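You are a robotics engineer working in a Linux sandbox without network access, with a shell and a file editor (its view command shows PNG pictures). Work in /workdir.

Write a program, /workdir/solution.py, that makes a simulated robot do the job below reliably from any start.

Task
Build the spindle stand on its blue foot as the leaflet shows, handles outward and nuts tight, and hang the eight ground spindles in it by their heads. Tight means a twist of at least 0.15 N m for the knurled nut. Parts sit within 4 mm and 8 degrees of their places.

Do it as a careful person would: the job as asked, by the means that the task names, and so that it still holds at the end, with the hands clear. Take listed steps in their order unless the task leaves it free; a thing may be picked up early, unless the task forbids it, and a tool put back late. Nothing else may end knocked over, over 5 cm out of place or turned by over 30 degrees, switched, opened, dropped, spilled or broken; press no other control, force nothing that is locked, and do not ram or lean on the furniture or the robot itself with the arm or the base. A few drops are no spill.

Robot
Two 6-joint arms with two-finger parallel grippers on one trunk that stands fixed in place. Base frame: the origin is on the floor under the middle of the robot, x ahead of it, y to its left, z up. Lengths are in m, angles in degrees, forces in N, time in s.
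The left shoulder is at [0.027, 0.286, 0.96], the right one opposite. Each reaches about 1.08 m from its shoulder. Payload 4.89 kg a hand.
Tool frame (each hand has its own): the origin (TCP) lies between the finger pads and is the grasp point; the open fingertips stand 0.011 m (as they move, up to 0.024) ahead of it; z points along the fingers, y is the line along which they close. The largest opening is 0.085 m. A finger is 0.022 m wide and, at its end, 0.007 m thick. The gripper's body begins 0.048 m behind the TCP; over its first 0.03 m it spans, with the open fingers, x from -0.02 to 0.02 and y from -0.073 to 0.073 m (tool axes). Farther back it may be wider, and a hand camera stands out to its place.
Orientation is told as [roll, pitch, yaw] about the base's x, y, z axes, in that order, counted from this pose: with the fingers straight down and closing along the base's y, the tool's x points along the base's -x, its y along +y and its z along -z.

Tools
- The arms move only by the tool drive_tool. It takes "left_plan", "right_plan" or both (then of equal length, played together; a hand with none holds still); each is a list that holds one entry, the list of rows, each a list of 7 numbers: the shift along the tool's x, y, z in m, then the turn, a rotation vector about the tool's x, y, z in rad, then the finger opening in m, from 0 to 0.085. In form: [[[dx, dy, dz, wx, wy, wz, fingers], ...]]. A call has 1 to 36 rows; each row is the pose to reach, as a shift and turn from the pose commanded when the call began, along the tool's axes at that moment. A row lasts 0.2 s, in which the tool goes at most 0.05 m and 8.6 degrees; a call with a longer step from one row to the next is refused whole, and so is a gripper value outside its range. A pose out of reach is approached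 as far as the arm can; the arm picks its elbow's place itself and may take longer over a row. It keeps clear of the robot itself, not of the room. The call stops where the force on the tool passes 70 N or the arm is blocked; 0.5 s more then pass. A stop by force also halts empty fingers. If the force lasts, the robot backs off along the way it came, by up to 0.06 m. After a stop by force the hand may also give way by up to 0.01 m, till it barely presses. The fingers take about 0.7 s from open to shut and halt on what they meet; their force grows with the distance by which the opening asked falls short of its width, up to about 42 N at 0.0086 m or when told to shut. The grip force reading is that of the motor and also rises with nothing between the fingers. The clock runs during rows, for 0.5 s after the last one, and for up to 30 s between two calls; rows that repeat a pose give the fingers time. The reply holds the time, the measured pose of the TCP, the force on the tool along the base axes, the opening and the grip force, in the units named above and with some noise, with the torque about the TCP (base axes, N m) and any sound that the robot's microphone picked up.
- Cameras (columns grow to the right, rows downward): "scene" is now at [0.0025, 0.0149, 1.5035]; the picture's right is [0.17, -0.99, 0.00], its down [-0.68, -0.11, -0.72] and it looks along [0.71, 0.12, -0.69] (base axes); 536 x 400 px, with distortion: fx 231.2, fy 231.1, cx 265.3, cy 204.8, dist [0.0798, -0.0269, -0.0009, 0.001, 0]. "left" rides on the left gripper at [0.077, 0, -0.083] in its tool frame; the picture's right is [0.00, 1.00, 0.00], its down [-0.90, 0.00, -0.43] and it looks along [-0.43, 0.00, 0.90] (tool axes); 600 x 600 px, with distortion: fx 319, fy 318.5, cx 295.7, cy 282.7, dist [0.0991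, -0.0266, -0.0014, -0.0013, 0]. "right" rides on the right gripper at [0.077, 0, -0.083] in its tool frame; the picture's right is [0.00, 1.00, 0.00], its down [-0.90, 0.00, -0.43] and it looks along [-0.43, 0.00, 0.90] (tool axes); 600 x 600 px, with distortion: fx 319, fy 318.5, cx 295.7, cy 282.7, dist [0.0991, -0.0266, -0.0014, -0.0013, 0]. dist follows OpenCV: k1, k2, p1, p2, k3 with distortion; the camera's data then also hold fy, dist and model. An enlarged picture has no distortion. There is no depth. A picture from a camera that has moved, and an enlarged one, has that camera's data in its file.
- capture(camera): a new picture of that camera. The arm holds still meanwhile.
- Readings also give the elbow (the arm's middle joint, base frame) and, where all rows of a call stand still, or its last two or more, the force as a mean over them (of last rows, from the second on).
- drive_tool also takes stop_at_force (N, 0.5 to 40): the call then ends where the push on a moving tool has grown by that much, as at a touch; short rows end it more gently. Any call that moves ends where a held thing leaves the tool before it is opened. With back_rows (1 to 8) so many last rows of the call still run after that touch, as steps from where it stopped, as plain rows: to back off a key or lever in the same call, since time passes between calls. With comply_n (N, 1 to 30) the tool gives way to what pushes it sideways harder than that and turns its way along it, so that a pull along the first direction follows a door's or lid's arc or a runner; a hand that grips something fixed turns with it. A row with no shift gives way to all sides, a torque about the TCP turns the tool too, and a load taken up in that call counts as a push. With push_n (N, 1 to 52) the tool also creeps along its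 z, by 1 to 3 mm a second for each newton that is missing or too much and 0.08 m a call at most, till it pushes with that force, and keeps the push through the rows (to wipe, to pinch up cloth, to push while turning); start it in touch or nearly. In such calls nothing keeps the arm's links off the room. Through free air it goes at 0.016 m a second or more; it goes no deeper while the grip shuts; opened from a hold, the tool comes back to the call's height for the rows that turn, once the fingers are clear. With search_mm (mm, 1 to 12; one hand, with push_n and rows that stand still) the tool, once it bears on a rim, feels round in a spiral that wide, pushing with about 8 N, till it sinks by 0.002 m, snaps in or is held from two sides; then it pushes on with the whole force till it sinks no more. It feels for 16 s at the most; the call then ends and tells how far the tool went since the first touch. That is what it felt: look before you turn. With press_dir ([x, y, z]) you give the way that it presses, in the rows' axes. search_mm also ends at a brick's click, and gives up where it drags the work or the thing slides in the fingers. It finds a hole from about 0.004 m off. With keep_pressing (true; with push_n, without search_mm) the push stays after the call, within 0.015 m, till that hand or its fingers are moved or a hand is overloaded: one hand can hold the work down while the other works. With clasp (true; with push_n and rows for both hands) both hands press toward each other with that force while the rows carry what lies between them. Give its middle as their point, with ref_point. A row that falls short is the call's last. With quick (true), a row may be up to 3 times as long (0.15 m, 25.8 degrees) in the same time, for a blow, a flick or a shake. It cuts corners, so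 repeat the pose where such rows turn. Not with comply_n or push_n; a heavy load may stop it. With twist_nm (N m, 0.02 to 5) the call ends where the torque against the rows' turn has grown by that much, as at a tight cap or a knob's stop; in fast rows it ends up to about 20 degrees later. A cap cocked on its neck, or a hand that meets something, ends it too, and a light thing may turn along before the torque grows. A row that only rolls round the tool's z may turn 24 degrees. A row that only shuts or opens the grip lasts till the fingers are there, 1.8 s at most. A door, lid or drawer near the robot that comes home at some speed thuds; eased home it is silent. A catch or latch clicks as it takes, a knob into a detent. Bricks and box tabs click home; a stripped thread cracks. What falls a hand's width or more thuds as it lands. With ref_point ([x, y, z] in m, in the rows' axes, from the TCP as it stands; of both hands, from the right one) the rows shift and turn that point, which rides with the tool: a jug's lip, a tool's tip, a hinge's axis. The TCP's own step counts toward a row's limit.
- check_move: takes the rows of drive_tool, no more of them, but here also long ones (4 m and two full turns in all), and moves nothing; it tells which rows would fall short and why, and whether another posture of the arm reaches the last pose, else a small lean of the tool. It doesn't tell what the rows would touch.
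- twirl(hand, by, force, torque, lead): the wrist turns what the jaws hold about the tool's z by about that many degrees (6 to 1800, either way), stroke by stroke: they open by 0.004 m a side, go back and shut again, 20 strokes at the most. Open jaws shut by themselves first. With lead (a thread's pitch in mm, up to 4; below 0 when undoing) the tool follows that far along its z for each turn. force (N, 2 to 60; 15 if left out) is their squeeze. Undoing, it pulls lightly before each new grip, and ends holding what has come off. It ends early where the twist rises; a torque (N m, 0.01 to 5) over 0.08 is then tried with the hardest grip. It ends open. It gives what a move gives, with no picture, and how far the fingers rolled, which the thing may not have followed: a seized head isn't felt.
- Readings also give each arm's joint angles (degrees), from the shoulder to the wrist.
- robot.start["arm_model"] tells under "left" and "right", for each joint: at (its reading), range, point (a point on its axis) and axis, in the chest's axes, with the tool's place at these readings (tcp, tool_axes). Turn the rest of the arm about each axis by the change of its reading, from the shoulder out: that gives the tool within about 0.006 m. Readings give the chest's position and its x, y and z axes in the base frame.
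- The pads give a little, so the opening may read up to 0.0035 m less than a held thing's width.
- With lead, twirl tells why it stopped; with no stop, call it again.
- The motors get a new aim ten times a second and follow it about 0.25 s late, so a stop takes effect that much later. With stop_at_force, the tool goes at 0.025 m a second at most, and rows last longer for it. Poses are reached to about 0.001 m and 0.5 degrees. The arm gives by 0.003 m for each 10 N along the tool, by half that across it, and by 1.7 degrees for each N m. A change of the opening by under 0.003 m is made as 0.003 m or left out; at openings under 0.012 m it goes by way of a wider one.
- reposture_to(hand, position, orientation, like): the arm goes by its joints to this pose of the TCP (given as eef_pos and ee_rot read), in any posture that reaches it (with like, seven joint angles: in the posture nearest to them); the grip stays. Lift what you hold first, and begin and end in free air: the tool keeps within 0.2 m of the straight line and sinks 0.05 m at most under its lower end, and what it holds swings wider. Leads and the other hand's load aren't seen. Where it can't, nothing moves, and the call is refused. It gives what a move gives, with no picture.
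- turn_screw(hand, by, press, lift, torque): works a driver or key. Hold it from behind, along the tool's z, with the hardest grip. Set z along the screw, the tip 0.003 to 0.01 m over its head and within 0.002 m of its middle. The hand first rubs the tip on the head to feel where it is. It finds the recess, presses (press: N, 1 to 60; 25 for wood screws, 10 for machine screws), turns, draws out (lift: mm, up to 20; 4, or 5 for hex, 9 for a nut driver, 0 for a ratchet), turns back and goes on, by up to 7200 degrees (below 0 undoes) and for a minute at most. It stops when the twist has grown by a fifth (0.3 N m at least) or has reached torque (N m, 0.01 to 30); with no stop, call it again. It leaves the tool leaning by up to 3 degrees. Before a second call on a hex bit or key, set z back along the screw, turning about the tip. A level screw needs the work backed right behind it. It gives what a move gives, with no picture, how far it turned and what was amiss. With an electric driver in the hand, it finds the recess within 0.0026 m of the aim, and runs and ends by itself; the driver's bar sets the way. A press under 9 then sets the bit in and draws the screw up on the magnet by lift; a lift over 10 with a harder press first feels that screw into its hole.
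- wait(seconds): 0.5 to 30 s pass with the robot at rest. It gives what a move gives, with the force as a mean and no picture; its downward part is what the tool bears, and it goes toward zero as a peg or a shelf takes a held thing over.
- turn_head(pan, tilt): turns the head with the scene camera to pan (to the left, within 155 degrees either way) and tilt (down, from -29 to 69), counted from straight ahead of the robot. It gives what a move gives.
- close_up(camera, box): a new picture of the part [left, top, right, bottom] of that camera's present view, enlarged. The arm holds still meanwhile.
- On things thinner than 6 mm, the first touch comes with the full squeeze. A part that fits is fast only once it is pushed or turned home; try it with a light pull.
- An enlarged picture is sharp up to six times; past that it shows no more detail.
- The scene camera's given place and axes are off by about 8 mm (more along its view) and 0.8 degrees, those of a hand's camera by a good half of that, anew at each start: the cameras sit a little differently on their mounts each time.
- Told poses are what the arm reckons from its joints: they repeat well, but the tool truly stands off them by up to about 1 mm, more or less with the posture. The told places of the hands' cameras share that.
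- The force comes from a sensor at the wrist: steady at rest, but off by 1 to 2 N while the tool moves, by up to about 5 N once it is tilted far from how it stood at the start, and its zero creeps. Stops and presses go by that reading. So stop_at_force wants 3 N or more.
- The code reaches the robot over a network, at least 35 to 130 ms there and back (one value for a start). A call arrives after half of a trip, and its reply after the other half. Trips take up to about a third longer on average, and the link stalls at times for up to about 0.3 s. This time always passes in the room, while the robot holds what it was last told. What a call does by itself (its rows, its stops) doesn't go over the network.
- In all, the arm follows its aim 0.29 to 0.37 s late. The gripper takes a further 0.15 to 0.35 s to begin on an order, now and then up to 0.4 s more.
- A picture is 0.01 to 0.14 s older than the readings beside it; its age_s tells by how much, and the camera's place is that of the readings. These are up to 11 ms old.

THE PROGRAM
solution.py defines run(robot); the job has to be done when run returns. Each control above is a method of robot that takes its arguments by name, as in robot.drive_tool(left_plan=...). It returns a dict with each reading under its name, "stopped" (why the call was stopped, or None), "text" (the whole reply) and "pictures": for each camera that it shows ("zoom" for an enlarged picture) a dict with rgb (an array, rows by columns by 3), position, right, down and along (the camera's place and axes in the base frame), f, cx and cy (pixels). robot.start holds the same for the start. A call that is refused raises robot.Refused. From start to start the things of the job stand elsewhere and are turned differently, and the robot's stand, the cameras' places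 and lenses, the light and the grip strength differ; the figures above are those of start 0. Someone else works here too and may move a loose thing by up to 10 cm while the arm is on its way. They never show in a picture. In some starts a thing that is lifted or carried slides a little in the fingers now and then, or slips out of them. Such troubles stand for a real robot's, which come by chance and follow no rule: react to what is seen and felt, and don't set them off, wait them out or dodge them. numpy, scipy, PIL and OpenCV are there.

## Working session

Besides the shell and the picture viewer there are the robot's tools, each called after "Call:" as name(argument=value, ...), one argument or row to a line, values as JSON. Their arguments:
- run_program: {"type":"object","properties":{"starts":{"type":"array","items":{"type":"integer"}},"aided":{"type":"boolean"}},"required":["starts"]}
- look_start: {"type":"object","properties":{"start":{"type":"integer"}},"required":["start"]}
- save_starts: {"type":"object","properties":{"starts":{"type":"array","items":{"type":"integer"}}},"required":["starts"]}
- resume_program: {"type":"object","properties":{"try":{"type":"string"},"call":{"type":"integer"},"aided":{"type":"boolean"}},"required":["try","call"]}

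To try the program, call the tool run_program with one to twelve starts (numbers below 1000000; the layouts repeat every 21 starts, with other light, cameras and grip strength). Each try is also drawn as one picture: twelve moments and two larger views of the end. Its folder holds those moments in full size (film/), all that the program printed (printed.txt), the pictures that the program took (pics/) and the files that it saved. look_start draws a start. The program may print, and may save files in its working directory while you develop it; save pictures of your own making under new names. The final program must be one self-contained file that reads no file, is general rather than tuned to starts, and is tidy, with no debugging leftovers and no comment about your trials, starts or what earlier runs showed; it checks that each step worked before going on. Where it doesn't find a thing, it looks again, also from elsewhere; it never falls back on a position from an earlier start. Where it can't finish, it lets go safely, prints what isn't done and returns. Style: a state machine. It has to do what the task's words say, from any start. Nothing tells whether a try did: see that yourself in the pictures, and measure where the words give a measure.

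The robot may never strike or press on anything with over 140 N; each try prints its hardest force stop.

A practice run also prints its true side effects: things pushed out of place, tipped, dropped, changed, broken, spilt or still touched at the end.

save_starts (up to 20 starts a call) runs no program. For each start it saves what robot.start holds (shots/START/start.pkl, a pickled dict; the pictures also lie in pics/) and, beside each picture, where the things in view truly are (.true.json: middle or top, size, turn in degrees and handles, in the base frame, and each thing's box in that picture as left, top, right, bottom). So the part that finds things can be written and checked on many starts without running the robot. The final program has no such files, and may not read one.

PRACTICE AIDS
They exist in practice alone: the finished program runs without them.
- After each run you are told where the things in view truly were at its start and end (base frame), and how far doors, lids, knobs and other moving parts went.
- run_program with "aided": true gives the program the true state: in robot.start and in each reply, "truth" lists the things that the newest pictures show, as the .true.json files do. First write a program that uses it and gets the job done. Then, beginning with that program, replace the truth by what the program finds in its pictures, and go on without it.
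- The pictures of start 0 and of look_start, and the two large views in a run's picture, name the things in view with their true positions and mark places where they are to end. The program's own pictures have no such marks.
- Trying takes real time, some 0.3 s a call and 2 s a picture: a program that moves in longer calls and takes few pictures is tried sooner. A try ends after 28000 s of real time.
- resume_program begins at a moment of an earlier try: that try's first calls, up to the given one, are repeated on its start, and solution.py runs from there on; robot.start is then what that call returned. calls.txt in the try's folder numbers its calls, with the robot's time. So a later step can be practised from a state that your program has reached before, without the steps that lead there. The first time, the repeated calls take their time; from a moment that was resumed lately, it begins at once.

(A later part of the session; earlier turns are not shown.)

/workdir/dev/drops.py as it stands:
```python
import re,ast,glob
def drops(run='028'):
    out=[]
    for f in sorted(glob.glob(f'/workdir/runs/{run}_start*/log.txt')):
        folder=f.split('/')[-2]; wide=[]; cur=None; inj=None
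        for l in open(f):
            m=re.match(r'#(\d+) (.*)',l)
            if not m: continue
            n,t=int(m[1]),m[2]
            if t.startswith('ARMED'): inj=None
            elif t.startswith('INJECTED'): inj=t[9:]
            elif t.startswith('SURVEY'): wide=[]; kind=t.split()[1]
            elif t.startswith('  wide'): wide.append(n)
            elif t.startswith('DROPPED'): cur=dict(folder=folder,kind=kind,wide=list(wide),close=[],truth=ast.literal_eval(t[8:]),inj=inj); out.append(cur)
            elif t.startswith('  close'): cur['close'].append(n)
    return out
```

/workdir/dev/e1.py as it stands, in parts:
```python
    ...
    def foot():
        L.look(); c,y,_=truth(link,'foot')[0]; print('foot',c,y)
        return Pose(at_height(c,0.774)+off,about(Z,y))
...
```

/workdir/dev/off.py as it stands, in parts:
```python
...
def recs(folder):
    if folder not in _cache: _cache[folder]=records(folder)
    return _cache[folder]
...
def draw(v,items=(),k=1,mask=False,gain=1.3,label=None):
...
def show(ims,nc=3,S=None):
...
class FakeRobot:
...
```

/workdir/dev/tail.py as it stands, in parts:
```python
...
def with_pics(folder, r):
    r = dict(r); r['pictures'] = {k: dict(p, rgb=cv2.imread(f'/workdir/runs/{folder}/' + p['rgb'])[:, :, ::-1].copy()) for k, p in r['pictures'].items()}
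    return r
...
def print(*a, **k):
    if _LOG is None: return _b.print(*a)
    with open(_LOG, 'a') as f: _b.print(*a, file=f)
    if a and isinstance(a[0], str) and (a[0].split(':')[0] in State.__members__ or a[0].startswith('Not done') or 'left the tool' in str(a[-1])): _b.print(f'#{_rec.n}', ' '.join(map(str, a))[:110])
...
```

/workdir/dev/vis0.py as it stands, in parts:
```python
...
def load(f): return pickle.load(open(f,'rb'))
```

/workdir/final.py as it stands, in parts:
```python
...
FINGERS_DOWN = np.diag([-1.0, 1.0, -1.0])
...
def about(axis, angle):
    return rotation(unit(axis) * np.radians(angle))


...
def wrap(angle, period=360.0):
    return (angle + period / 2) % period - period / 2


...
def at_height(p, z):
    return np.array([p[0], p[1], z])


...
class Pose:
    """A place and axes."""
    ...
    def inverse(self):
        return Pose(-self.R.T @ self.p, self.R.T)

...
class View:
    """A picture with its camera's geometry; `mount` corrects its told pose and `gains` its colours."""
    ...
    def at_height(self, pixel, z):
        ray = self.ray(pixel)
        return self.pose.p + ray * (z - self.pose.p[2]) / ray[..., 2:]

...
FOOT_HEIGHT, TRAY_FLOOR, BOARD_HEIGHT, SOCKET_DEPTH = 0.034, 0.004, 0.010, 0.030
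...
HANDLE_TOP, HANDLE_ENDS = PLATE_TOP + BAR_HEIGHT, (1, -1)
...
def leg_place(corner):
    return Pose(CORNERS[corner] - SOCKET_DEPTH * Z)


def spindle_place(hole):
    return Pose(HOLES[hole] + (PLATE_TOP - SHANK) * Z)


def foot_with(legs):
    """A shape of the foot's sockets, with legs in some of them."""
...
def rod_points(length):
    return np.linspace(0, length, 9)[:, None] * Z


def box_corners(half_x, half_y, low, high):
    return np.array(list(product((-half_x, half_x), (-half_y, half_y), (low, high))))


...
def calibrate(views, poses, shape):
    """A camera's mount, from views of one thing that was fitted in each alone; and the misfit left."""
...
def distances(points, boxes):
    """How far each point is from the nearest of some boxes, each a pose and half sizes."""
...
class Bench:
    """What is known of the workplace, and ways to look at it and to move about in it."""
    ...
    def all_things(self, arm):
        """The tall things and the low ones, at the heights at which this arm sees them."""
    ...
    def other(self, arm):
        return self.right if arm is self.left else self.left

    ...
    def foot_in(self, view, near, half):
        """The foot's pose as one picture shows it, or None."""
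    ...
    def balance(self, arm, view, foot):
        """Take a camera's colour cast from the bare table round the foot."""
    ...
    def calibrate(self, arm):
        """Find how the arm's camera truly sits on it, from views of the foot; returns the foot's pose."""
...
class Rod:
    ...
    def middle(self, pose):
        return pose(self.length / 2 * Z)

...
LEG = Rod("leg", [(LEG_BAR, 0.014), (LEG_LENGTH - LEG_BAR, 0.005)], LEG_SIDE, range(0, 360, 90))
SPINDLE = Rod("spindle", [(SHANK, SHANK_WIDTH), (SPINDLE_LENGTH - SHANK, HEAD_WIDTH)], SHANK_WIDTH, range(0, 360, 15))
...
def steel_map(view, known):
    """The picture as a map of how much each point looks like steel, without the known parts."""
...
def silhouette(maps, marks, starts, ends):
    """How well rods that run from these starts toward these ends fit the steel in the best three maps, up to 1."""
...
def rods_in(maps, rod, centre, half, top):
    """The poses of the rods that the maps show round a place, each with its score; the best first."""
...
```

View /workdir/pics/m.png

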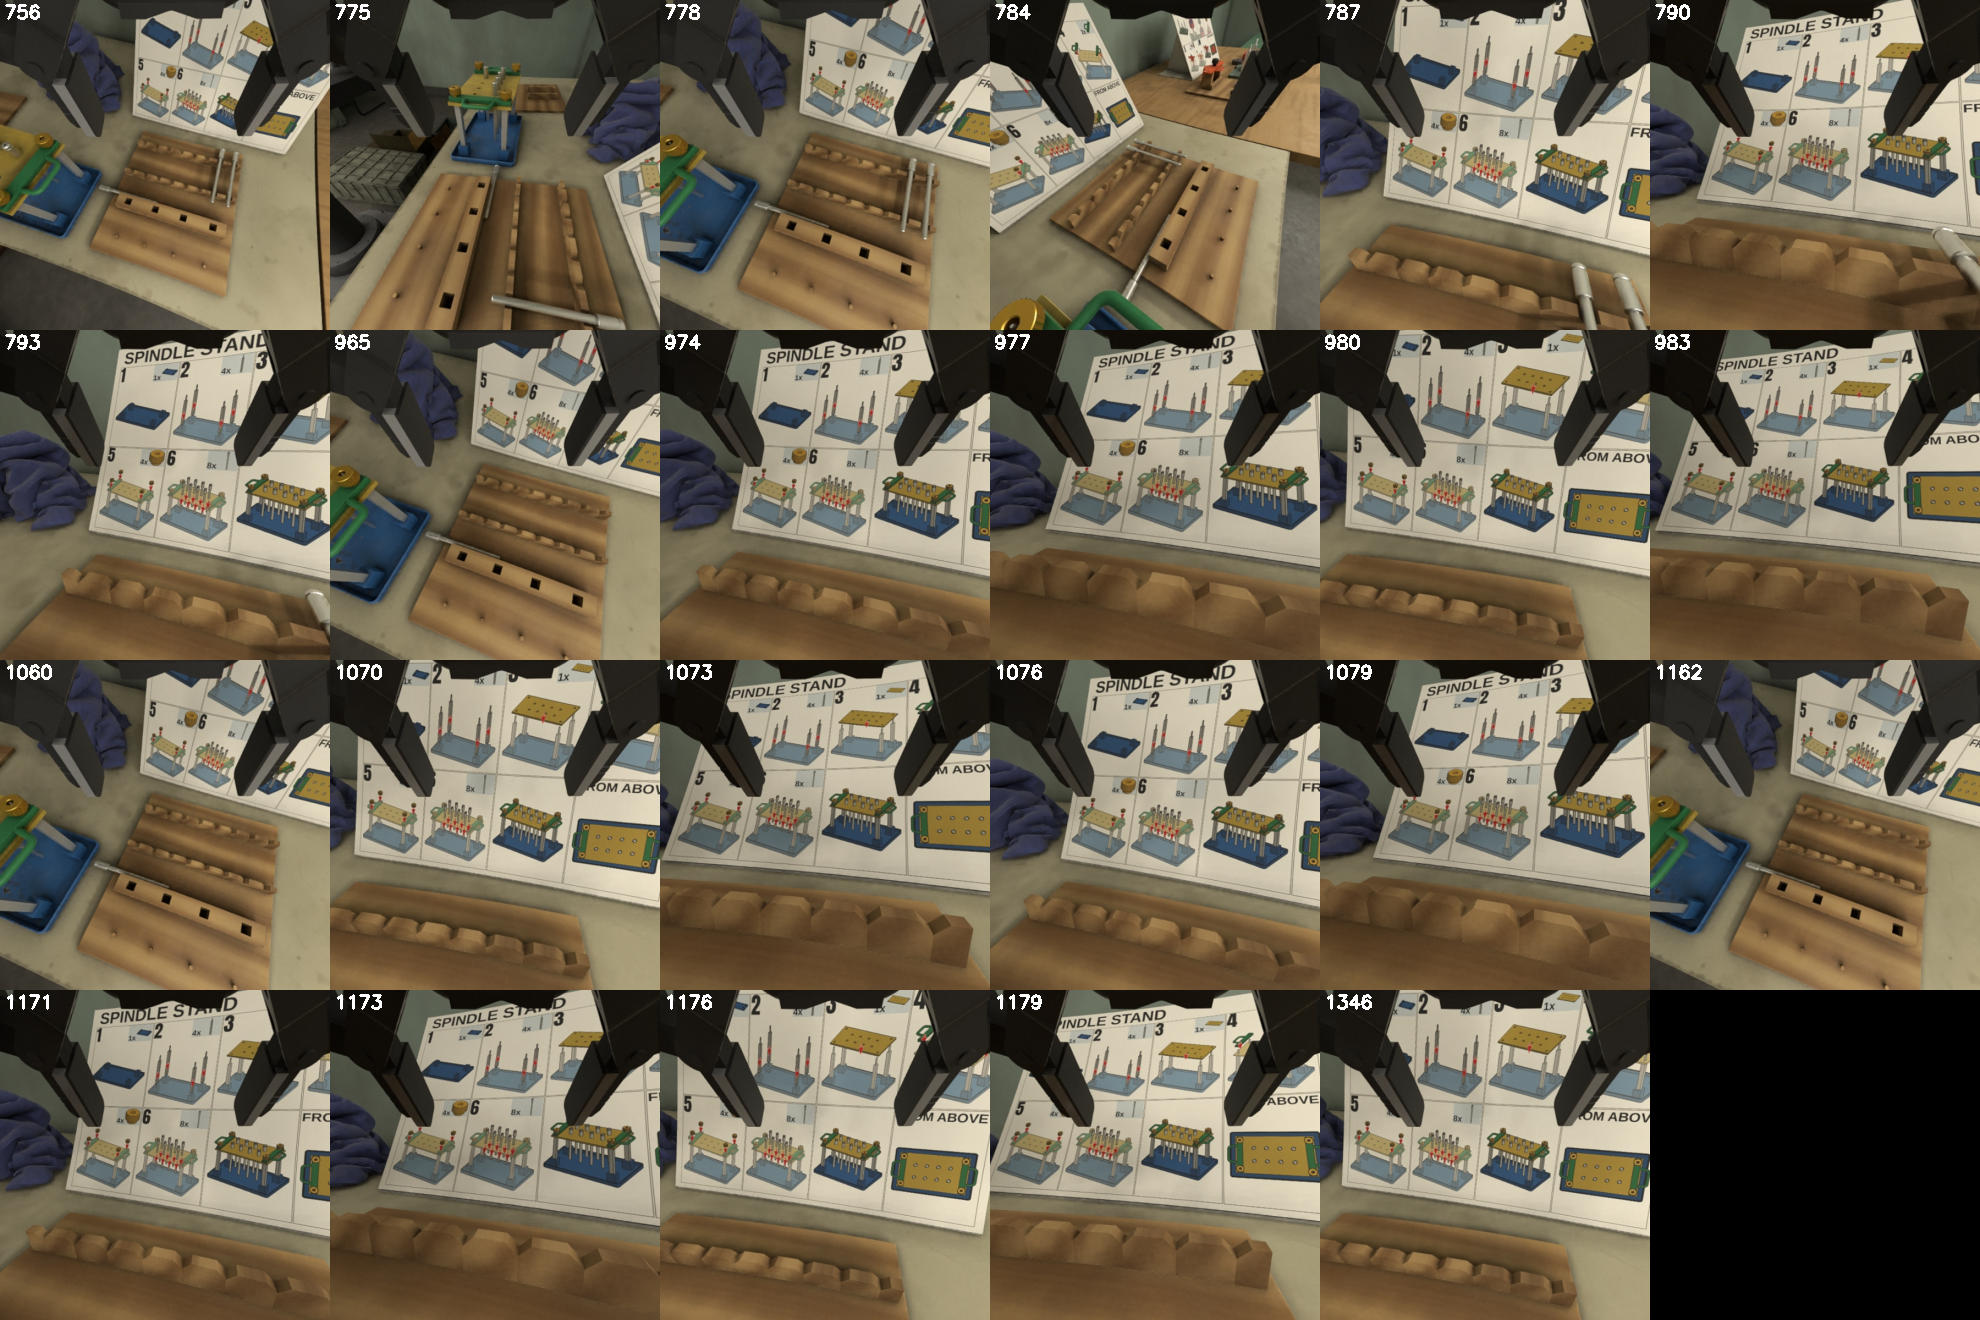

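```bash
cd /workdir && sed -n 1,200p src/20_view.py
```

```text
# ---------------------------------------------------------------- pictures


class View:
    """A picture with its camera's geometry; `mount` corrects its told pose and `gains` its colours."""

    def __init__(self, picture, mount=np.zeros(6), gains=1.0, tool=None, width=None):
        self.image = (picture["rgb"] * gains).astype(np.float32)
        axes = np.column_stack([picture[name] for name in ("right", "down", "along")])
        self.told = Pose(picture["position"], Rotation.from_matrix(axes).as_matrix())
        self.f, self.fy = picture["f"], picture.get("fy", picture["f"])
        self.cx, self.cy = picture["cx"], picture["cy"]
        self.dist = np.array(picture.get("dist", np.zeros(5)), float)
        self.tool, self.width = tool, width
        self.correct(mount)
        self.clear = np.ones(self.image.shape[:2], np.uint8)
        for piece in gripper_pieces(width) if tool else []:
            self.hide(tool(piece))

    def correct(self, mount, shift=0.0):
        self.pose = (self.told @ Pose(mount[:3], rotation(mount[3:]))).shifted(shift)

    def project(self, points):
        d = (np.asarray(points) - self.pose.p) @ self.pose.R
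        depth = np.maximum(d[..., 2], 1e-3)
        x, y = d[..., 0] / depth, d[..., 1] / depth
        k1, k2, p1, p2, k3 = self.dist
        r = np.minimum(x * x + y * y, 2.0)
        gain = 1 + r * (k1 + r * (k2 + r * k3))
        return np.stack([self.cx + self.f * (x * gain + 2 * p1 * x * y + p2 * (r + 2 * x * x)),
                         self.cy + self.fy * (y * gain + p1 * (r + 2 * y * y) + 2 * p2 * x * y)], -1)

    def ray(self, pixel):
        matrix = np.array([[self.f, 0, self.cx], [0, self.fy, self.cy], [0, 0, 1]])
        flat = cv2.undistortPointsIter(np.array(pixel, float).reshape(-1, 1, 2), matrix, self.dist,
                                       None, None, (3, 30, 1e-9)).reshape(-1, 2)
        return (np.c_[flat, np.ones(len(flat))] @ self.pose.R.T).reshape(np.shape(pixel)[:-1] + (3,))

    def at_height(self, pixel, z):
        ray = self.ray(pixel)
        return self.pose.p + ray * (z - self.pose.p[2]) / ray[..., 2:]

    def pixels_per_metre(self, point):
        return self.f / max((point - self.pose.p) @ self.pose.R[:, 2], 0.03)

    def covered(self, points):
        """The part of the picture that the convex body with these corners covers."""
        pixels = np.clip(self.project(points), -2e4, 2e4).astype(np.int32)
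        return cv2.fillConvexPoly(np.zeros_like(self.clear), cv2.convexHull(pixels), 1) > 0

    def hide(self, points):
        self.clear = self.clear * ~self.covered(points)

    def shows(self, pixels):
        return sample(self.clear, pixels, cv2.INTER_NEAREST) > 0

    def smooth(self, sigma):
        return cv2.GaussianBlur(self.image, (0, 0), max(float(sigma), 0.6))


def gripper_pieces(width):
    """Corner points of convex pieces that enclose the gripper, in the tool's frame."""
    lead, half = fingertip_lead(width), width / 2

    def slab(outline, depth):
        return np.array([[x, y, z] for y, z in outline for x in (-depth, depth)])

    pieces = [slab([(y, z) for y in (-0.043, 0.043) for z in (-0.06, -0.085)], 0.033)]
    for side in (np.array([1, 1, 1]), np.array([1, -1, 1])):
        pad = [(half - 0.0003, lead + 0.001), (half + 0.009, lead + 0.001),
               (half - 0.0003, lead - 0.039), (half + 0.012, lead - 0.039)]
        back = [(half + 0.004, lead - 0.025), (half + 0.016, lead - 0.025), (half + 0.004, lead - 0.05),
                (half + 0.033, lead - 0.046), (half + 0.031, lead - 0.058)]
        link = [(half + 0.001, lead - 0.039), (half + 0.014, lead - 0.037), (0.005, -0.07), (0.02, -0.08)]
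        knuckle = [(half + 0.03, lead - 0.044), (half + 0.01, lead - 0.05), (0.069, -0.07), (0.03, -0.085)]
        pieces += [slab(outline, depth) * side for outline, depth in
                   ((pad, 0.012), (back, 0.012), (link, 0.021), (knuckle, 0.012))]
    return pieces


def sample(image, pixels, how=cv2.INTER_LINEAR):
    """The image's values at an array of pixels; 0 outside."""
    flat = np.reshape(pixels, (-1, 2)).astype(np.float32)
    padded = np.vstack([flat, np.zeros((-len(flat) % 1024, 2), np.float32)]).reshape(-1, 1024, 2)
    values = cv2.remap(image, padded, None, how, borderMode=cv2.BORDER_CONSTANT)
    return values.reshape((-1,) + image.shape[2:])[:len(flat)].reshape(np.shape(pixels)[:-1] + image.shape[2:])


# ---------------------------------------------------------------- fitting edges


class Edges:
    """Points on a part's edges, each with the edge's direction and a direction across it.

    `sign` is 1 where the picture grows brighter in the across direction, 0 where any change counts.
    """

    def __init__(self, points, along, across, sign=0):
        self.points = np.reshape(points, (-1, 3))
        self.along = np.broadcast_to(along, self.points.shape)
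        self.across = np.broadcast_to(across, self.points.shape)
        self.sign = np.broadcast_to(sign, len(self.points))

    def __getitem__(self, keep):
        return Edges(self.points[keep], self.along[keep], self.across[keep], self.sign[keep])

    def placed(self, pose):
        return Edges(pose(self.points), self.along @ pose.R.T, self.across @ pose.R.T, self.sign)


def joined(parts):
    return Edges(*(np.concatenate([getattr(part, name) for part in parts])
                   for name in ("points", "along", "across", "sign")))


def segment(a, b, across, count, sign=0):
    a, b = np.array(a, float), np.array(b, float)
    share = (np.arange(count)[:, None] + 1.0) / (count + 1)
    return Edges(a + (b - a) * share, unit(b - a), unit(across), sign)


def rectangle(centre, half_x, half_y, count, sign=0):
    sides = [(X * half_x, Y * half_y), (-X * half_x, Y * half_y), (Y * half_y, X * half_x), (-Y * half_y, X * half_x)]
    return joined([segment(centre + out - run, centre + out + run, out, count, sign) for out, run in sides])


def circle(centre, radius, count, sign=0):
    angles = np.arange(count) * 2 * np.pi / count
    out = np.c_[np.cos(angles), np.sin(angles), np.zeros(count)]
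    return Edges(centre + radius * out, np.cross(Z, out), out, sign)


def rod_outline(eye, radius, low, high, count, centre=(0, 0, 0)):
    """The two sides of a cylinder along z, as seen from `eye`."""
    towards = level(eye - centre)
    forward = min(radius / max(norm(towards), 1e-6), 0.9)
    sides = [forward * unit(towards) + side * np.sqrt(1 - forward ** 2) * np.cross(Z, unit(towards))
             for side in (-1, 1)]
    return joined([segment(centre + radius * out + low * Z, centre + radius * out + high * Z, out, count)
                   for out in sides])


def bar_outline(eye, half, low, high, count):
    """The two outer edges of a square bar along z, as seen from `eye`."""
    corners = half * np.array([[1, 1, 0], [1, -1, 0], [-1, 1, 0], [-1, -1, 0]])
    aside = np.cross(Z, unit(level(eye)))
    bearing = unit(corners - level(eye)) @ aside
    return joined([segment(corners[k] + low * Z, corners[k] + high * Z, out, count)
                   for k, out in ((bearing.argmax(), aside), (bearing.argmin(), -aside))])


def contrast(before, after, sign, brightness):
    """The change of colour across edges, as a share of the brightness there."""
    change = (after - before) / (brightness + 12.0)
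    return np.where(sign == 0, np.sqrt((change ** 2).mean(-1)), change.mean(-1) * sign)


class Trace:
    """The edges that a picture shows within `reach` of the places where a model expects them."""

    def __init__(self, view, edges, reach, choices):
        self.view = view
        self.pixels = view.project(edges.points)
        along = unit(view.project(edges.points + 1e-4 * edges.along) - self.pixels)
        self.normal = along[:, ::-1] * [-1, 1]
        outward = view.project(edges.points + 1e-4 * edges.across) - self.pixels
        self.normal *= np.where((outward * self.normal).sum(1) < 0, -1, 1)[:, None]
        self.scale = view.pixels_per_metre(edges.points.mean(0))
        span = max(reach * self.scale, 1.5)
        step = max(0.5, span / 14)
        offsets = step * np.arange(-np.ceil(span / step) - 5, np.ceil(span / step) + 6)
        across = self.pixels[:, None] + self.normal[:, None] * offsets[:, None]
        image = view.smooth(0.6 * step)
        profile = np.mean([sample(image, across + k * max(1, step) * along[:, None]) for k in range(-2, 3)], 0)
        profile = gaussian_filter1d(profile, 1.0, axis=1)
        strength = contrast(profile[:, 2:-6], profile[:, 6:-2], edges.sign[:, None], profile.mean((1, 2), keepdims=True))
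        left, middle, right = strength[:, :-2], strength[:, 1:-1], strength[:, 2:]
        peak = (middle >= left) & (middle > right) & (middle > 0.03) & view.shows(across[:, 5:-5])
        peak &= middle > 0.25 * (middle * peak).max(1, keepdims=True)
        fine = offsets[5:-5] + step * 0.5 * (left - right) / np.minimum(left - 2 * middle + right, -1e-9)
        best = np.argsort(-middle * peak, axis=1)[:, :choices]
        self.found = np.where(np.take_along_axis(peak, best, 1), np.take_along_axis(fine, best, 1), np.inf)
        self.visible = view.shows(across[:, [3, len(offsets) // 2, -4]]).sum(1) >= 2

    def misses(self, points):
        """For each model point, the distance (m) to the nearest edge found for it; inf for none."""
        moved = ((self.view.project(points) - self.pixels) * self.normal).sum(1)
        gaps = moved[:, None] - self.found
        return gaps[np.arange(len(gaps)), np.abs(gaps).argmin(1)] / self.scale


def robust_solve(misses, x, spread):
    """Least squares that shrugs off outliers; `spread` is how far each unknown may be from 0."""
    x, free = x.copy(), np.nonzero(spread)[0]
    for _ in range(5):
        r = misses(x)
        use = np.isfinite(r)
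        if use.sum() < 6:
            break
```

```bash
cd /workdir && cat src/70_spindles.py; sed -n 280,296p src/50_bench.py; grep -n "RACK_RELIEF\|RACK_BOARD\|SPINDLE_SLOTS =\|LEG_SLOTS =" -A1 src/40_parts.py; ls dev; ls runs/059_start441/pics | grep left.png | sort -n | head -30 | tr '\n' ' '
```

```text
# ---------------------------------------------------------------- step 6: the spindles


def head_face(eye):
    """The end face of a spindle's head, with its dark centre hole."""
    return joined([circle(SPINDLE_LENGTH * Z, 0.0045, 24), circle(SPINDLE_LENGTH * Z, 0.0015, 16, 1)])


def tip_shape(eye):
    """A spindle's lower end, seen steeply from above."""
    rim = circle(0.0012 * Z, 0.004, 40)
    return joined([rim[rim.across @ unit(level(eye)) > 0.1], rod_outline(eye, 0.004, 0.002, 0.03, 6)])


def find_spindles(bench):
    """Take stock of the spindles in their slots; one that has been put back must lie the right way round."""
    def score(steel, bed):
        slides = np.outer(np.arange(-0.008, 0.009, 0.002), Z)
        return silhouette([steel], SPINDLE.marks, bed(slides), bed(slides + Z)).max()

    for view in bench.views(bench.right, bench.rack([0.07, 0, 0.02]), 0.3):
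        if bench.follow_rack(view):
            steel, beds = steel_map(view, []), [bench.rack @ slot for slot in SPINDLE_SLOTS]
            note("slots", np.array([[score(steel, bed), score(steel, SPINDLE.reversed(bed))] for bed in beds]).T.round(2).tolist())
            bench.racked_spindles = [k for k, bed in enumerate(beds) if score(steel, bed) > 0.4 and (
                k in bench.racked_spindles or score(steel, bed) > score(steel, SPINDLE.reversed(bed)) + 0.02)]
            return
    raise Setback("the rack is no longer where it was")


def fetch_lying_spindle(bench, spindle):
    """Take a loose spindle as it will be offered to the left hand; returns its pose in the right hand, or None."""
    ways = list(product((0.07, 0.05, 0.03), range(90, 131, 10), (0.0, 0.003, 0.008), [0]))
    for grasp, hold, width in rod_grasps(bench, bench.right, SPINDLE, spindle, ways):
        note("lying spindle", hold.p, grasp.R[:, 2])
        return take_rod(bench, bench.right, SPINDLE, grasp, hold, width)
    return None


def fetch_spindle(bench):
    """Take the spindle nearest to the stand by its shank; returns its pose in the right hand."""
    arm, opening = bench.right, 0.019
    spindle = bench.rack @ SPINDLE_SLOTS[bench.racked_spindles.pop()]
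    for lean in range(10, 46, 5):
        axes = tool_axes(heading(spindle.R[:, 2]), lean)
        grasp = Pose(spindle(0.063 * Z) + (0.008 - fingertip_lead(SHANK_WIDTH)) * axes[:, 2], axes)
        if bench.allows(arm, grasp, grasp.shifted(0.12 * Z)):
            break
    else:
        raise Setback("the spindle is out of reach")
    bench.go(arm, grasp.shifted(-0.035 * grasp.R[:, 2]), opening)
    seen = sight(arm.look(), spindle_shape, spindle, Z, "spindle", 0.009)
    take(arm, grasp.shifted(seen.p - spindle.p), 0.035, SHANK_WIDTH)
    held = arm.pose.inverse() @ seen
    arm.load = held(rod_points(SPINDLE_LENGTH))
    lift(arm, 0.04 * Z, "spindle")
    return held


def head_grasp(spindle, across):
    """The grasp on a spindle's head from beyond its end, with the camera on the side of `across`."""
    ahead = -spindle.R[:, 2]
    side = unit(across - (across @ ahead) * ahead)
    return Pose(spindle((SHANK + 0.008 + fingertip_lead(HEAD_WIDTH)) * Z),
                np.column_stack([side, np.cross(ahead, side), ahead]))


def offered_spindle(giver, taker, spindle):
    """Measure the spindle that one hand offers to the other; it may have swung or slid in the fingers."""
    seen, share = find_head(taker.look_at([spindle(0.126 * Z)], 60), spindle, 0.008)
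    if share < 0.7:
        opening = taker.opening
        taker.grip(0.07)
        view, pads = taker.look_at([spindle(0.126 * Z)], 120), giver.pose(0.016 * Z)
        swung = [spindle.turned(np.radians(angle) * giver.pose.R[:, 1], pads) for angle in range(-32, 33, 8)]
        seen, share = max((find_head(view, pose, 0.007, 0.012) for pose in swung), key=lambda fit: fit[1])
        taker.grip(opening)
    note("offered", spindle.inverse()(seen.p) * 1e3, share)
    if share < 0.62:
        raise Setback("the spindle's head is not where it should be")
    return seen


def pass_spindle(bench, held):
    """Hand the spindle's head from the right hand to the left; returns its pose in the left hand."""
    giver, taker = bench.right, bench.left
    lean = 90 - angle_between(held.R[:, 2], Z)
    for x, tilt, head, y in product((0.04, 0.005, -0.03), (45, 55, 65), (75, 90, 60), (0.04, 0.08, 0.0)):
        offer = Pose(bench.rack([x, y, 0.17]), tool_axes(head, lean + 90 - tilt))
        grasp = head_grasp(offer @ held, offer.R[:, 1])
        before, waiting = (grasp.shifted(-back * grasp.R[:, 2]) for back in (0.035, 0.065))
        if (bench.allows(giver, offer) and bench.allows(taker, grasp, before, waiting)
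                and room([grasp, offer], 0.03, bench.all_things(taker)).min() > 0.015):
            break
    else:
        raise Setback("the hands cannot meet")
    bench.go(giver, offer)
    check_hold(giver, SHANK_WIDTH, "spindle")
    bench.go(taker, waiting, 0.026)
    taker.move(before)
    seen = offered_spindle(giver, taker, giver.pose @ held)
    take(taker, head_grasp(seen, giver.pose.R[:, 1]), 0.035, HEAD_WIDTH)
    note("both", taker.force, giver.force)
    held = taker.pose.inverse() @ seen
    taker.load = held(rod_points(SPINDLE_LENGTH))
    giver.grip(0.03)
    giver.shift(-0.06 * giver.pose.R[:, 2])
    return held


def find_head(view, spindle, reach, depth=0.0):
    """A spindle's pose, shifted to where a picture shows its head's face; and how well it does."""
    spindle = scan([view], head_face, spindle, reach, 0, depth, 0.0005)
    spindle = refine([view], head_face, spindle, leeway(0.001, 0.001, 0.002), (0.0008, 0.0005, 0.0003))
    return spindle, agreement([view], head_face, spindle, 0.0002)


def hangs(view, mouth):
    """Whether a picture shows a spindle's head resting on the mouth of a hole."""
    place = Pose(mouth - SHANK * Z)
    seen, share = find_head(view, place, 0.002)
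    note("  hangs", (seen.p - place.p) * 1e3, share)
    return share > 0.6 and norm(seen.p - place.p) < 0.0035


def hanging_spindle(view, guess):
    """Measure the spindle that hangs from the hand, by its head's face and by its tip."""
    head, share = find_head(view, guess, 0.008)
    if share < 0.5:
        raise Setback("the spindle does not sit in the fingers as it should")
    tip = scan([view], tip_shape, head, 0.004, step=0.0005)
    tip = refine([view], tip_shape, tip, leeway(0.001, 0.001), (0.0008, 0.0005))
    note("spindle in hand", (head.p - guess.p) * 1e3, share, "tip", (tip.p - head.p) * 1e3, agreement([view], tip_shape, tip, 0.0004))
    lean = swing(head.R[:, 2], head(SPINDLE_LENGTH * Z) - tip.p)
    return Pose(tip.p, rotation(lean) @ head.R)


def hang_spindle(bench, held, hole):
    """Lower the spindle in the left hand through a hole until its head rests on the plate."""
    arm = bench.left

    def mouth():
        return bench.stand(HOLES[hole] + PLATE_TOP * Z)

    def hand_over(height):
        axes = tool_axes(bench.stand.yaw + 90)
        axes = rotation(swing(axes @ held.R[:, 2], Z)) @ axes
        return Pose(mouth() + height * Z - axes @ held.p, axes)

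    def depth():
        return (mouth() - (arm.pose @ held).p)[2]

    bench.go(arm, hand_over(0.048))
    for _ in range(4):
        check_hold(arm, HEAD_WIDTH, "spindle")
        spindle = arm.pose @ held
        view = arm.look_at([spindle.p, spindle(SPINDLE_LENGTH * Z), mouth()], 30)
        seen = scan([view], hole_shape, Pose(mouth()), 0.006, step=0.0007)
        seen, share = follow([view], hole_shape, seen, 0, 0, leeway(0.001, 0.001))
        note("hole", (seen.p - mouth()) * 1e3, share)
        if share < 0.6:
            raise Setback("the stand is no longer where it was")
        bench.stand = bench.stand.shifted(seen.p - mouth())
        held = arm.pose.inverse() @ hanging_spindle(view, spindle)
        arm.settle(hand_over(0.004), held.p, within=0.0003)
        arm.shift(-0.013 * Z, step=0.003, stop_at_force=4)
        note("down", ((arm.pose @ held).p - mouth()) * 1e3, arm.force)
        if depth() < 0.005:
            arm.feel(5, 0.003)
            note("felt", ((arm.pose @ held).p - mouth()) * 1e3, arm.force)
        if depth() > 0.004:
            break
        arm.move(hand_over(0.048), step=0.02)
    else:
        raise Setback("the spindle would not enter its hole")
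    arm.shift(-(SHANK + 0.003 - depth()) * Z, step=0.005, stop_at_force=6)
    note("hung", ((arm.pose @ held).p - mouth()) * 1e3, arm.force)
    arm.grip(0.021)
    arm.shift(0.05 * Z)
    if not hangs(arm.look_at([mouth() + 0.014 * Z], 50), mouth()):
        raise Setback("the spindle does not hang by its head")
        raise Setback("the foot was not found")

    def calibrate(self, arm):
        """Find how the arm's camera truly sits on it, from views of the foot; returns the foot's pose."""
        arm.mount, views, poses = np.zeros(6), [], []
        for lean, turn, roll in ((0, 0, 90), (0, 0, 0), (0, 0, -90), (35, -25, -30), (45, 0, 0), (35, 25, 30)):
            if self.vantage(arm, self.stand.p, 0.25, lean, turn, roll) is None:
                continue
            view = self.view(arm, self.stand.p, 0.25, lean=lean, turn=turn, roll=roll)
            foot = self.foot_in(view, self.stand.p, 0.3)
            if foot is not None:
                views.append(view)
                poses.append(foot)
        if len(views) < 4:
            raise Setback("too few pictures showed the foot")
        mount, foot, misfit = calibrate(views, poses, foot_with([]))
        note("calibrated", arm.side, len(views), mount[:3] * 1e3, np.degrees(mount[3:]), foot.p, foot.yaw, misfit)
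18:RACK_BOARD = [(0.05, 0.0, 0.155, 0.135)]
19-BLOCK_HEIGHT = 0.022
20:RACK_RELIEF = [(0.0, 0.0, 0.015, 0.116, BLOCK_HEIGHT), *((x, 0.0, 0.0045, 0.128, 0.0235) for x in (0.07, 0.154)),
21-               *((-0.07, y, 0.003, 0.003, 0.012) for y in (0.09, 0.03, -0.03, -0.09))]
22:LEG_SLOTS = [Pose([0, y, 0]) for y in (0.09, 0.03, -0.03, -0.09)]
23:SPINDLE_SLOTS = [Pose([0.05, y, 0.022], about(Y, 90)) for y in np.arange(-3.5, 4) * 0.032]
24-
all.py
build.sh
cal0L.npy
col.py
dl.py
drops.py
e1.py
e2.py
e3.py
e4.py
e5.py
e6.py
e7.py
ed.py
ends.py
final.py
g1.py
g2.py
h1.py
inject.py
l1.py
l2.py
legs.py
lib0.py
m1.py
m2.py
mont.py
n10.py
n9.py
ncov.py
nd.py
nuts_tab.py
off.py
p1.py
plate.py
quick.py
r.py
r1.py
r2.py
r3.py
r4.py
sumup.py
t.py
t_leg.py
t_leg2.py
t_route.py
tail.py
toplate.py
v1.py
vis0.py
x1.py
x2.py
x3.py
x4.py
x5.py
x6.py
000_left.png 005_left.png 018_left.png 022_left.png 026_left.png 030_left.png 033_left.png 037_left.png 041_left.png 044_left.png 048_left.png 052_left.png 063_left.png 095_left.png 098_left.png 104_left.png 108_left.png 110_left.png 129_left.png 132_left.png 138_left.png 142_left.png 144_left.png 154_left.png 157_left.png 164_left.png 168_left.png 170_left.png 184_left.png 187_left.png 
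```

```bash
cd /workdir && cat > dev/clean.py <<'E'
"""offline helpers for runs of the clean file (pictures and camera data only)"""
exec(open('/workdir/dev/off.py').read())
import json
_start=with_pics('058_start420',recs('058_start420')[0][3])
def _cam_in_tool(side):
    pic=_start['pictures'][side]
    tool=Pose(_start[side+'_eef_pos'],Rotation.from_euler('xyz',_start[side+'_ee_rot'],degrees=True).as_matrix()@FINGERS_DOWN)
    return tool.inverse()@View(pic).told
def cview(folder,n,side,mount=np.zeros(6),gains=1.0,width=0.085):
    f=f'/workdir/runs/{folder}/pics/{n:03d}_{side}'
    pic=json.load(open(f+'.json')); pic['rgb']=cv2.imread(f+'.png')[:,:,::-1]
    for k in ('position','right','down','along'): pic[k]=np.array(pic[k])
    tool=View(pic).told@_cam_in_tool(side).inverse()
    return View(pic,mount,gains,tool,width)
def cbench(folder,stand,rack,cal,side='right'):
    b=Bench(FakeRobot('058_start420')); a=getattr(b,side)
    b.stand=stand; b.rack=rack; b.front=rack.p[0]-0.17
    vs=[cview(folder,n,side) for n in cal]
    b.balance(a,vs[1],stand)
    vs=[cview(folder,n,side,gains=a.gains) for n in cal]
    ps=[b.foot_in(v,stand.p,0.3) for v in vs]
    ok=[k for k,p in enumerate(ps) if p is not None]
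    a.mount,foot,mis=calibrate([vs[k] for k in ok],[ps[k] for k in ok],foot_with([]))
    a.top=foot.p[2]-FOOT_HEIGHT; b.other(a).top=a.top; b.stand=Pose(foot.p,about(Z,wrap(foot.yaw+90,180)-90))
    b.rack=Pose(at_height(rack.p,a.top+BOARD_HEIGHT),rack.R)
    print('cal',a.mount,a.gains,foot.p,foot.yaw,mis)
    return b
E
cat > /tmp/a441.py <<'E'
exec(open('/workdir/dev/clean.py').read())
F='059_start441'
b=cbench(F,Pose([0.745,0.128,0.772],about(Z,-90)),Pose([0.7725,-0.184,0.75],about(Z,1)),[69,73,77,81,85,89])
b.legs_in=[0,1,2,3]; b.plate_on=True; b.handles_on=list(HANDLE_ENDS); b.nuts_on=[0,1,2,3]; b.spindles_in=list(range(7)); b.racked_spindles=[]
a=b.right
def maps(ns):
    legs = b.standing_legs + [b.stand @ leg_place(k) for k in b.legs_in]
    sp=[b.stand @ spindle_place(k) for k in b.spindles_in]
    leaflet = (b.rack @ Pose([0.34, -0.04, 0]))(box_corners(0.08, 0.26, -0.01, 0.12))
    known = [*map(LEG.outline, legs), *map(SPINDLE.outline, sp), leaflet]
    return [steel_map(cview(F,n,'right',a.mount,a.gains),known) for n in ns]
if __name__=='__main__':
    ims=[]
    for ns in ([962,965,968,971],[1057,1060,1063,1066],[1159,1162,1165,1168],[1328,1331,1334,1337]):
        m=maps(ns)
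        found=rods_in(m,SPINDLE,b.rack([0.04,0.04,0]),0.24,a.top)
        for p,s in found[:6]: print('   ',SPINDLE.middle(p),p.R[:,2],round(s,2), 'rest',distances(p(rod_points(0.14)), b.all_things(a)).min())
        t=np.array([[0.7904,-0.149,0.754]]); e=np.array([[0.7856,-0.011,0.754]])
        print(' truth',silhouette(m,SPINDLE.marks,t,e),[silhouette([v],SPINDLE.marks,t,e).round(2) for v in m])
        if len(ims)<8:
            for n in ns: ims.append(draw(cview(F,n,'right',a.mount,a.gains)))
            for v in m: ims.append((v.image*255*v.clear+40*(1-v.clear))[::-1,::-1])
    show(ims,4,480)
E
python3 /tmp/a441.py
```

```text
#0 foot [0.7423 0.1273 0.7767] -89.5603 0.8788 0.9871
#0 foot [0.7444 0.1269 0.7766] -89.5836 0.9024 0.9367
#0 foot [0.745  0.1297 0.7766] -89.5905 0.8648 0.9338
#0 foot [0.7428 0.1269 0.7767] -89.6938 0.8212 0.9872
#0 foot [0.7428 0.1259 0.7759] -89.7002 0.7942 0.8938
#0 foot [0.7432 0.1239 0.7765] -89.4352 0.8613 0.7625
cal [ 0.0016 -0.0021  0.0027 -0.003  -0.      0.0031] [0.9534 1.     1.0568] [0.7436 0.1286 0.7735] -89.73823398352246 0.0002867741233435385
#0 spindles [(array([ 1.0265, -0.1577,  0.7393]), array([-0.004 , -1.    ,  0.0084]), np.float64(0.65)), (array([ 1.0278, -0.1094,  0.7381]), array([-0.0255, -0.9992,  0.0294]), np.float64(0.62)), (array([ 1.0259, -0.0583,  0.7399]), array([ 0.0235, -0.9996, -0.0138]), np.float64(0.62))]
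    [ 1.0265 -0.1577  0.7393] [-0.004  -1.      0.0084] 0.65 rest 0.0
    [ 1.0278 -0.1094  0.7381] [-0.0255 -0.9992  0.0294] 0.62 rest 0.0
    [ 1.0259 -0.0583  0.7399] [ 0.0235 -0.9996 -0.0138] 0.62 rest 0.0
    [ 1.0246 -0.2173  0.7412] [ 0.0269 -0.9992 -0.0306] 0.6 rest 0.0
    [ 1.0236 -0.3116  0.7415] [ 0.007  -0.9999 -0.0092] 0.54 rest 0.0
    [ 0.7862 -0.0688  0.7586] [-0.0139  0.9903 -0.1383] 0.35 rest 0.0004904888749939357
 truth [0.2911] [array([0.26]), array([0.3]), array([0.23]), array([0.31])]
#0 spindles [(array([ 1.0274, -0.1613,  0.7384]), array([ 0.0192, -0.9997, -0.0134]), np.float64(0.65)), (array([ 1.0261, -0.2144,  0.7396]), array([ 0.0217, -0.9995, -0.0246]), np.float64(0.6)), (array([ 1.0262, -0.0962,  0.7393]), array([-0.0356, -0.9984,  0.0431]), np.float64(0.6))]
    [ 1.0274 -0.1613  0.7384] [ 0.0192 -0.9997 -0.0134] 0.65 rest 0.0
    [ 1.0261 -0.2144  0.7396] [ 0.0217 -0.9995 -0.0246] 0.6 rest 0.0
    [ 1.0262 -0.0962  0.7393] [-0.0356 -0.9984  0.0431] 0.6 rest 0.0
    [ 1.0213 -0.3404  0.7423] [ 0.057   0.9978 -0.0344] 0.51 rest 0.0
    [ 0.7866 -0.0724  0.7568] [-0.0287  0.9974 -0.0667] 0.36 rest 0.0010606123606581447
    [ 0.7068 -0.2649  0.8592] [-0.368  -0.7865 -0.496 ] 0.13 rest 0.07499566893770661
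 truth [0.2925] [array([0.26]), array([0.31]), array([0.23]), array([0.31])]
#0 spindles [(array([ 1.0244, -0.1147,  0.7418]), array([ 0.0062, -1.    , -0.0035]), np.float64(0.62)), (array([ 1.0253, -0.0736,  0.7413]), array([-0.0081, -0.9995,  0.0317]), np.float64(0.6)), (array([ 1.0267, -0.2079,  0.7391]), array([-0.0043, -1.    ,  0.0085]), np.float64(0.6))]
    [ 1.0244 -0.1147  0.7418] [ 0.0062 -1.     -0.0035] 0.62 rest 0.0
    [ 1.0253 -0.0736  0.7413] [-0.0081 -0.9995  0.0317] 0.6 rest 0.0
    [ 1.0267 -0.2079  0.7391] [-0.0043 -1.      0.0085] 0.6 rest 0.0
    [ 1.0238 -0.2768  0.7415] [ 0.0155 -0.9997 -0.0205] 0.53 rest 0.0
    [ 1.0216 -0.34    0.7419] [ 0.0782  0.9956 -0.0508] 0.51 rest 0.0
    [ 0.7863 -0.0687  0.7584] [-0.0174  0.9904 -0.1373] 0.36 rest 0.0007674072457429931
 truth [0.2837] [array([0.26]), array([0.29]), array([0.22]), array([0.3])]
#0 spindles [(array([ 1.0274, -0.1373,  0.7385]), array([ 0.007 , -1.    , -0.0026]), np.float64(0.64)), (array([ 1.0243, -0.058 ,  0.7419]), array([-0.0406, -0.9972,  0.0624]), np.float64(0.62)), (array([ 1.027 , -0.1765,  0.7392]), array([ 0.0097, -0.9999, -0.0032]), np.float64(0.6))]
    [ 1.0274 -0.1373  0.7385] [ 0.007  -1.     -0.0026] 0.64 rest 0.0
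    [ 1.0243 -0.058   0.7419] [-0.0406 -0.9972  0.0624] 0.62 rest 0.0
    [ 1.027  -0.1765  0.7392] [ 0.0097 -0.9999 -0.0032] 0.6 rest 0.0
    [ 1.0227 -0.2321  0.7425] [ 0.0208 -0.9996 -0.0171] 0.56 rest 0.0
    [ 1.0213 -0.3382  0.7426] [ 0.0954  0.9934 -0.0631] 0.52 rest 0.0
    [ 0.7842 -0.0369  0.7607] [-0.1913  0.6534  0.7325] 0.35 rest 0.0
 truth [0.2722] [array([0.23]), array([0.28]), array([0.23]), array([0.31])]
```

View /workdir/pics/m.png

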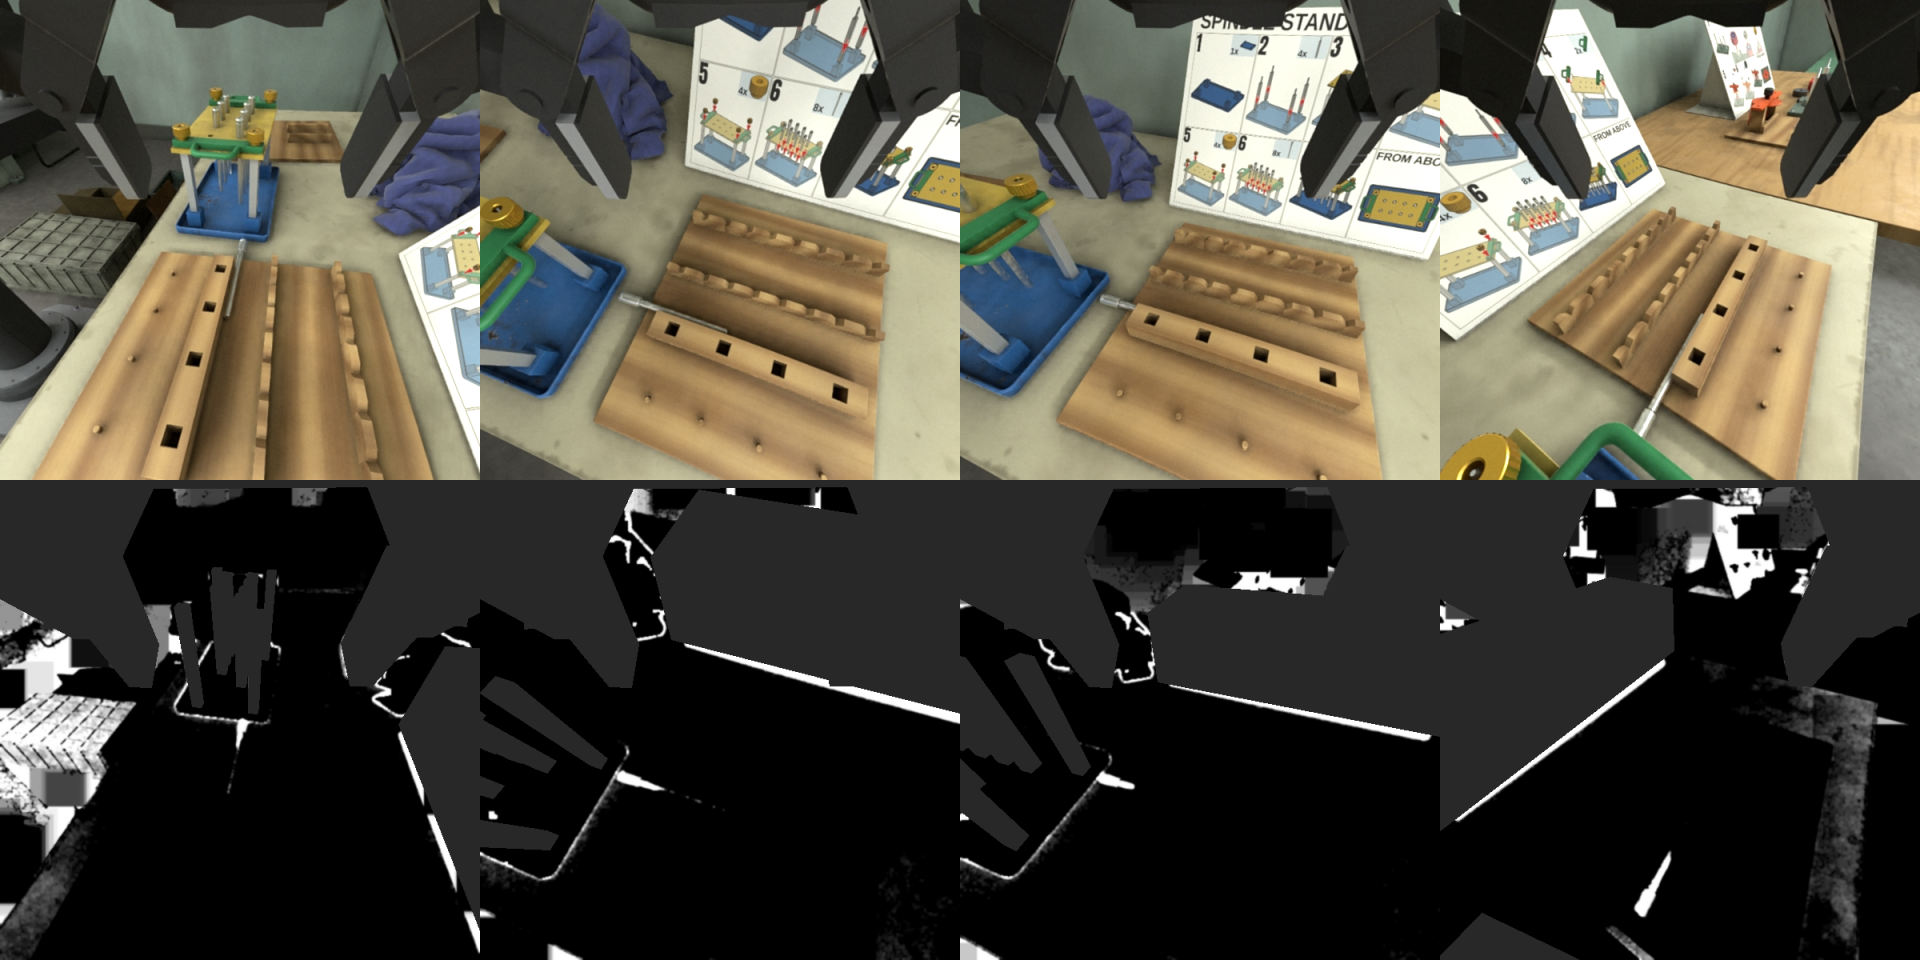

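```bash
cd /workdir && grep -n "def tints" -A22 src/*.py | cut -c1-170; grep -lE "^#[0-9]+ (legs|spindles) \[\(" runs/*/log.txt | wc -l; grep -cE "^#[0-9]+ (legs|spindles) \[\(" runs/*/log.txt | grep -v ":0" | tr '\n' ' '; echo; cat dev/r3.py | head -40; nproc
```

```text
src/20_view.py:328:def tints(rgb):
src/20_view.py-329-    """Red and blue against green (logarithms), and the brightness."""
src/20_view.py-330-    rgb = rgb.astype(np.float32) + 4
src/20_view.py-331-    return np.log(rgb[..., 0] / rgb[..., 1]), np.log(rgb[..., 2] / rgb[..., 1]), rgb.mean(-1)
src/20_view.py-332-
src/20_view.py-333-
src/20_view.py-334-def is_blue(rgb):
src/20_view.py-335-    red, blue, _ = tints(rgb)
src/20_view.py-336-    return (red < -0.25) & (blue > 0.15)
src/20_view.py-337-
src/20_view.py-338-
src/20_view.py-339-def is_green(rgb):
src/20_view.py-340-    red, blue, _ = tints(rgb)
src/20_view.py-341-    return (red < -0.3) & (blue < -0.1)
src/20_view.py-342-
src/20_view.py-343-
src/20_view.py-344-def is_yellow(rgb):
src/20_view.py-345-    red, blue, _ = tints(rgb)
src/20_view.py-346-    return (blue < -0.5) & (blue + 1.2 * red < -0.36) & (red > -0.12)
src/20_view.py-347-
src/20_view.py-348-
src/20_view.py-349-def is_brass(rgb):
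src/20_view.py-350-    red, blue, _ = tints(rgb)
26
runs/029_start63/log.txt:8 runs/029_start64/log.txt:4 runs/029_start65/log.txt:14 runs/029_start66/log.txt:34 runs/029_start68/log.txt:10 runs/029_start69/log.txt:8 runs/029_start71/log.txt:2 runs/029_start72/log.txt:14 runs/029_start74/log.txt:13 runs/034_start72/log.txt:6 runs/035_start116/log.txt:4 runs/039_start127/log.txt:2 runs/039_start140/log.txt:4 runs/039_start143/log.txt:18 runs/040_start206/log.txt:10 runs/040_start207/log.txt:8 runs/040_start210/log.txt:8 runs/040_start211/log.txt:4 runs/040_start212/log.txt:8 runs/040_start213/log.txt:8 runs/040_start215/log.txt:6 runs/040_start221/log.txt:14 runs/044_start328/log.txt:2 runs/044_start329/log.txt:4 runs/044_start334/log.txt:14 runs/058_start437/log.txt:4 
exec(open('dev/off.py').read()); exec(open('dev/drops.py').read())
D=drops(); ims=[]
for i,k in ((1,0),(2,0),(4,0),(41,0),(42,2),(0,1),(53,0),(55,0),(60,0),(62,0),(19,0),(61,0)):
    d=D[i]; c=np.array(d['truth']['centre']); v=seen(d['folder'],d['close'][k])
    r,bl,_=tints(v.smooth(1.2)); g=np.clip((bl+0.3)/0.4,0,1)*(np.abs(r)<0.17)
    v.image=cv2.applyColorMap((g*255).astype(np.uint8),cv2.COLORMAP_JET)[...,::-1].astype(np.float32)
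    im=crop(v,[],c,half=150,k=2,gain=1).copy(); cv2.putText(im,str(i),(4,24),0,0.9,(255,255,255),2); ims.append(im)
show(ims,4,400)
2
```

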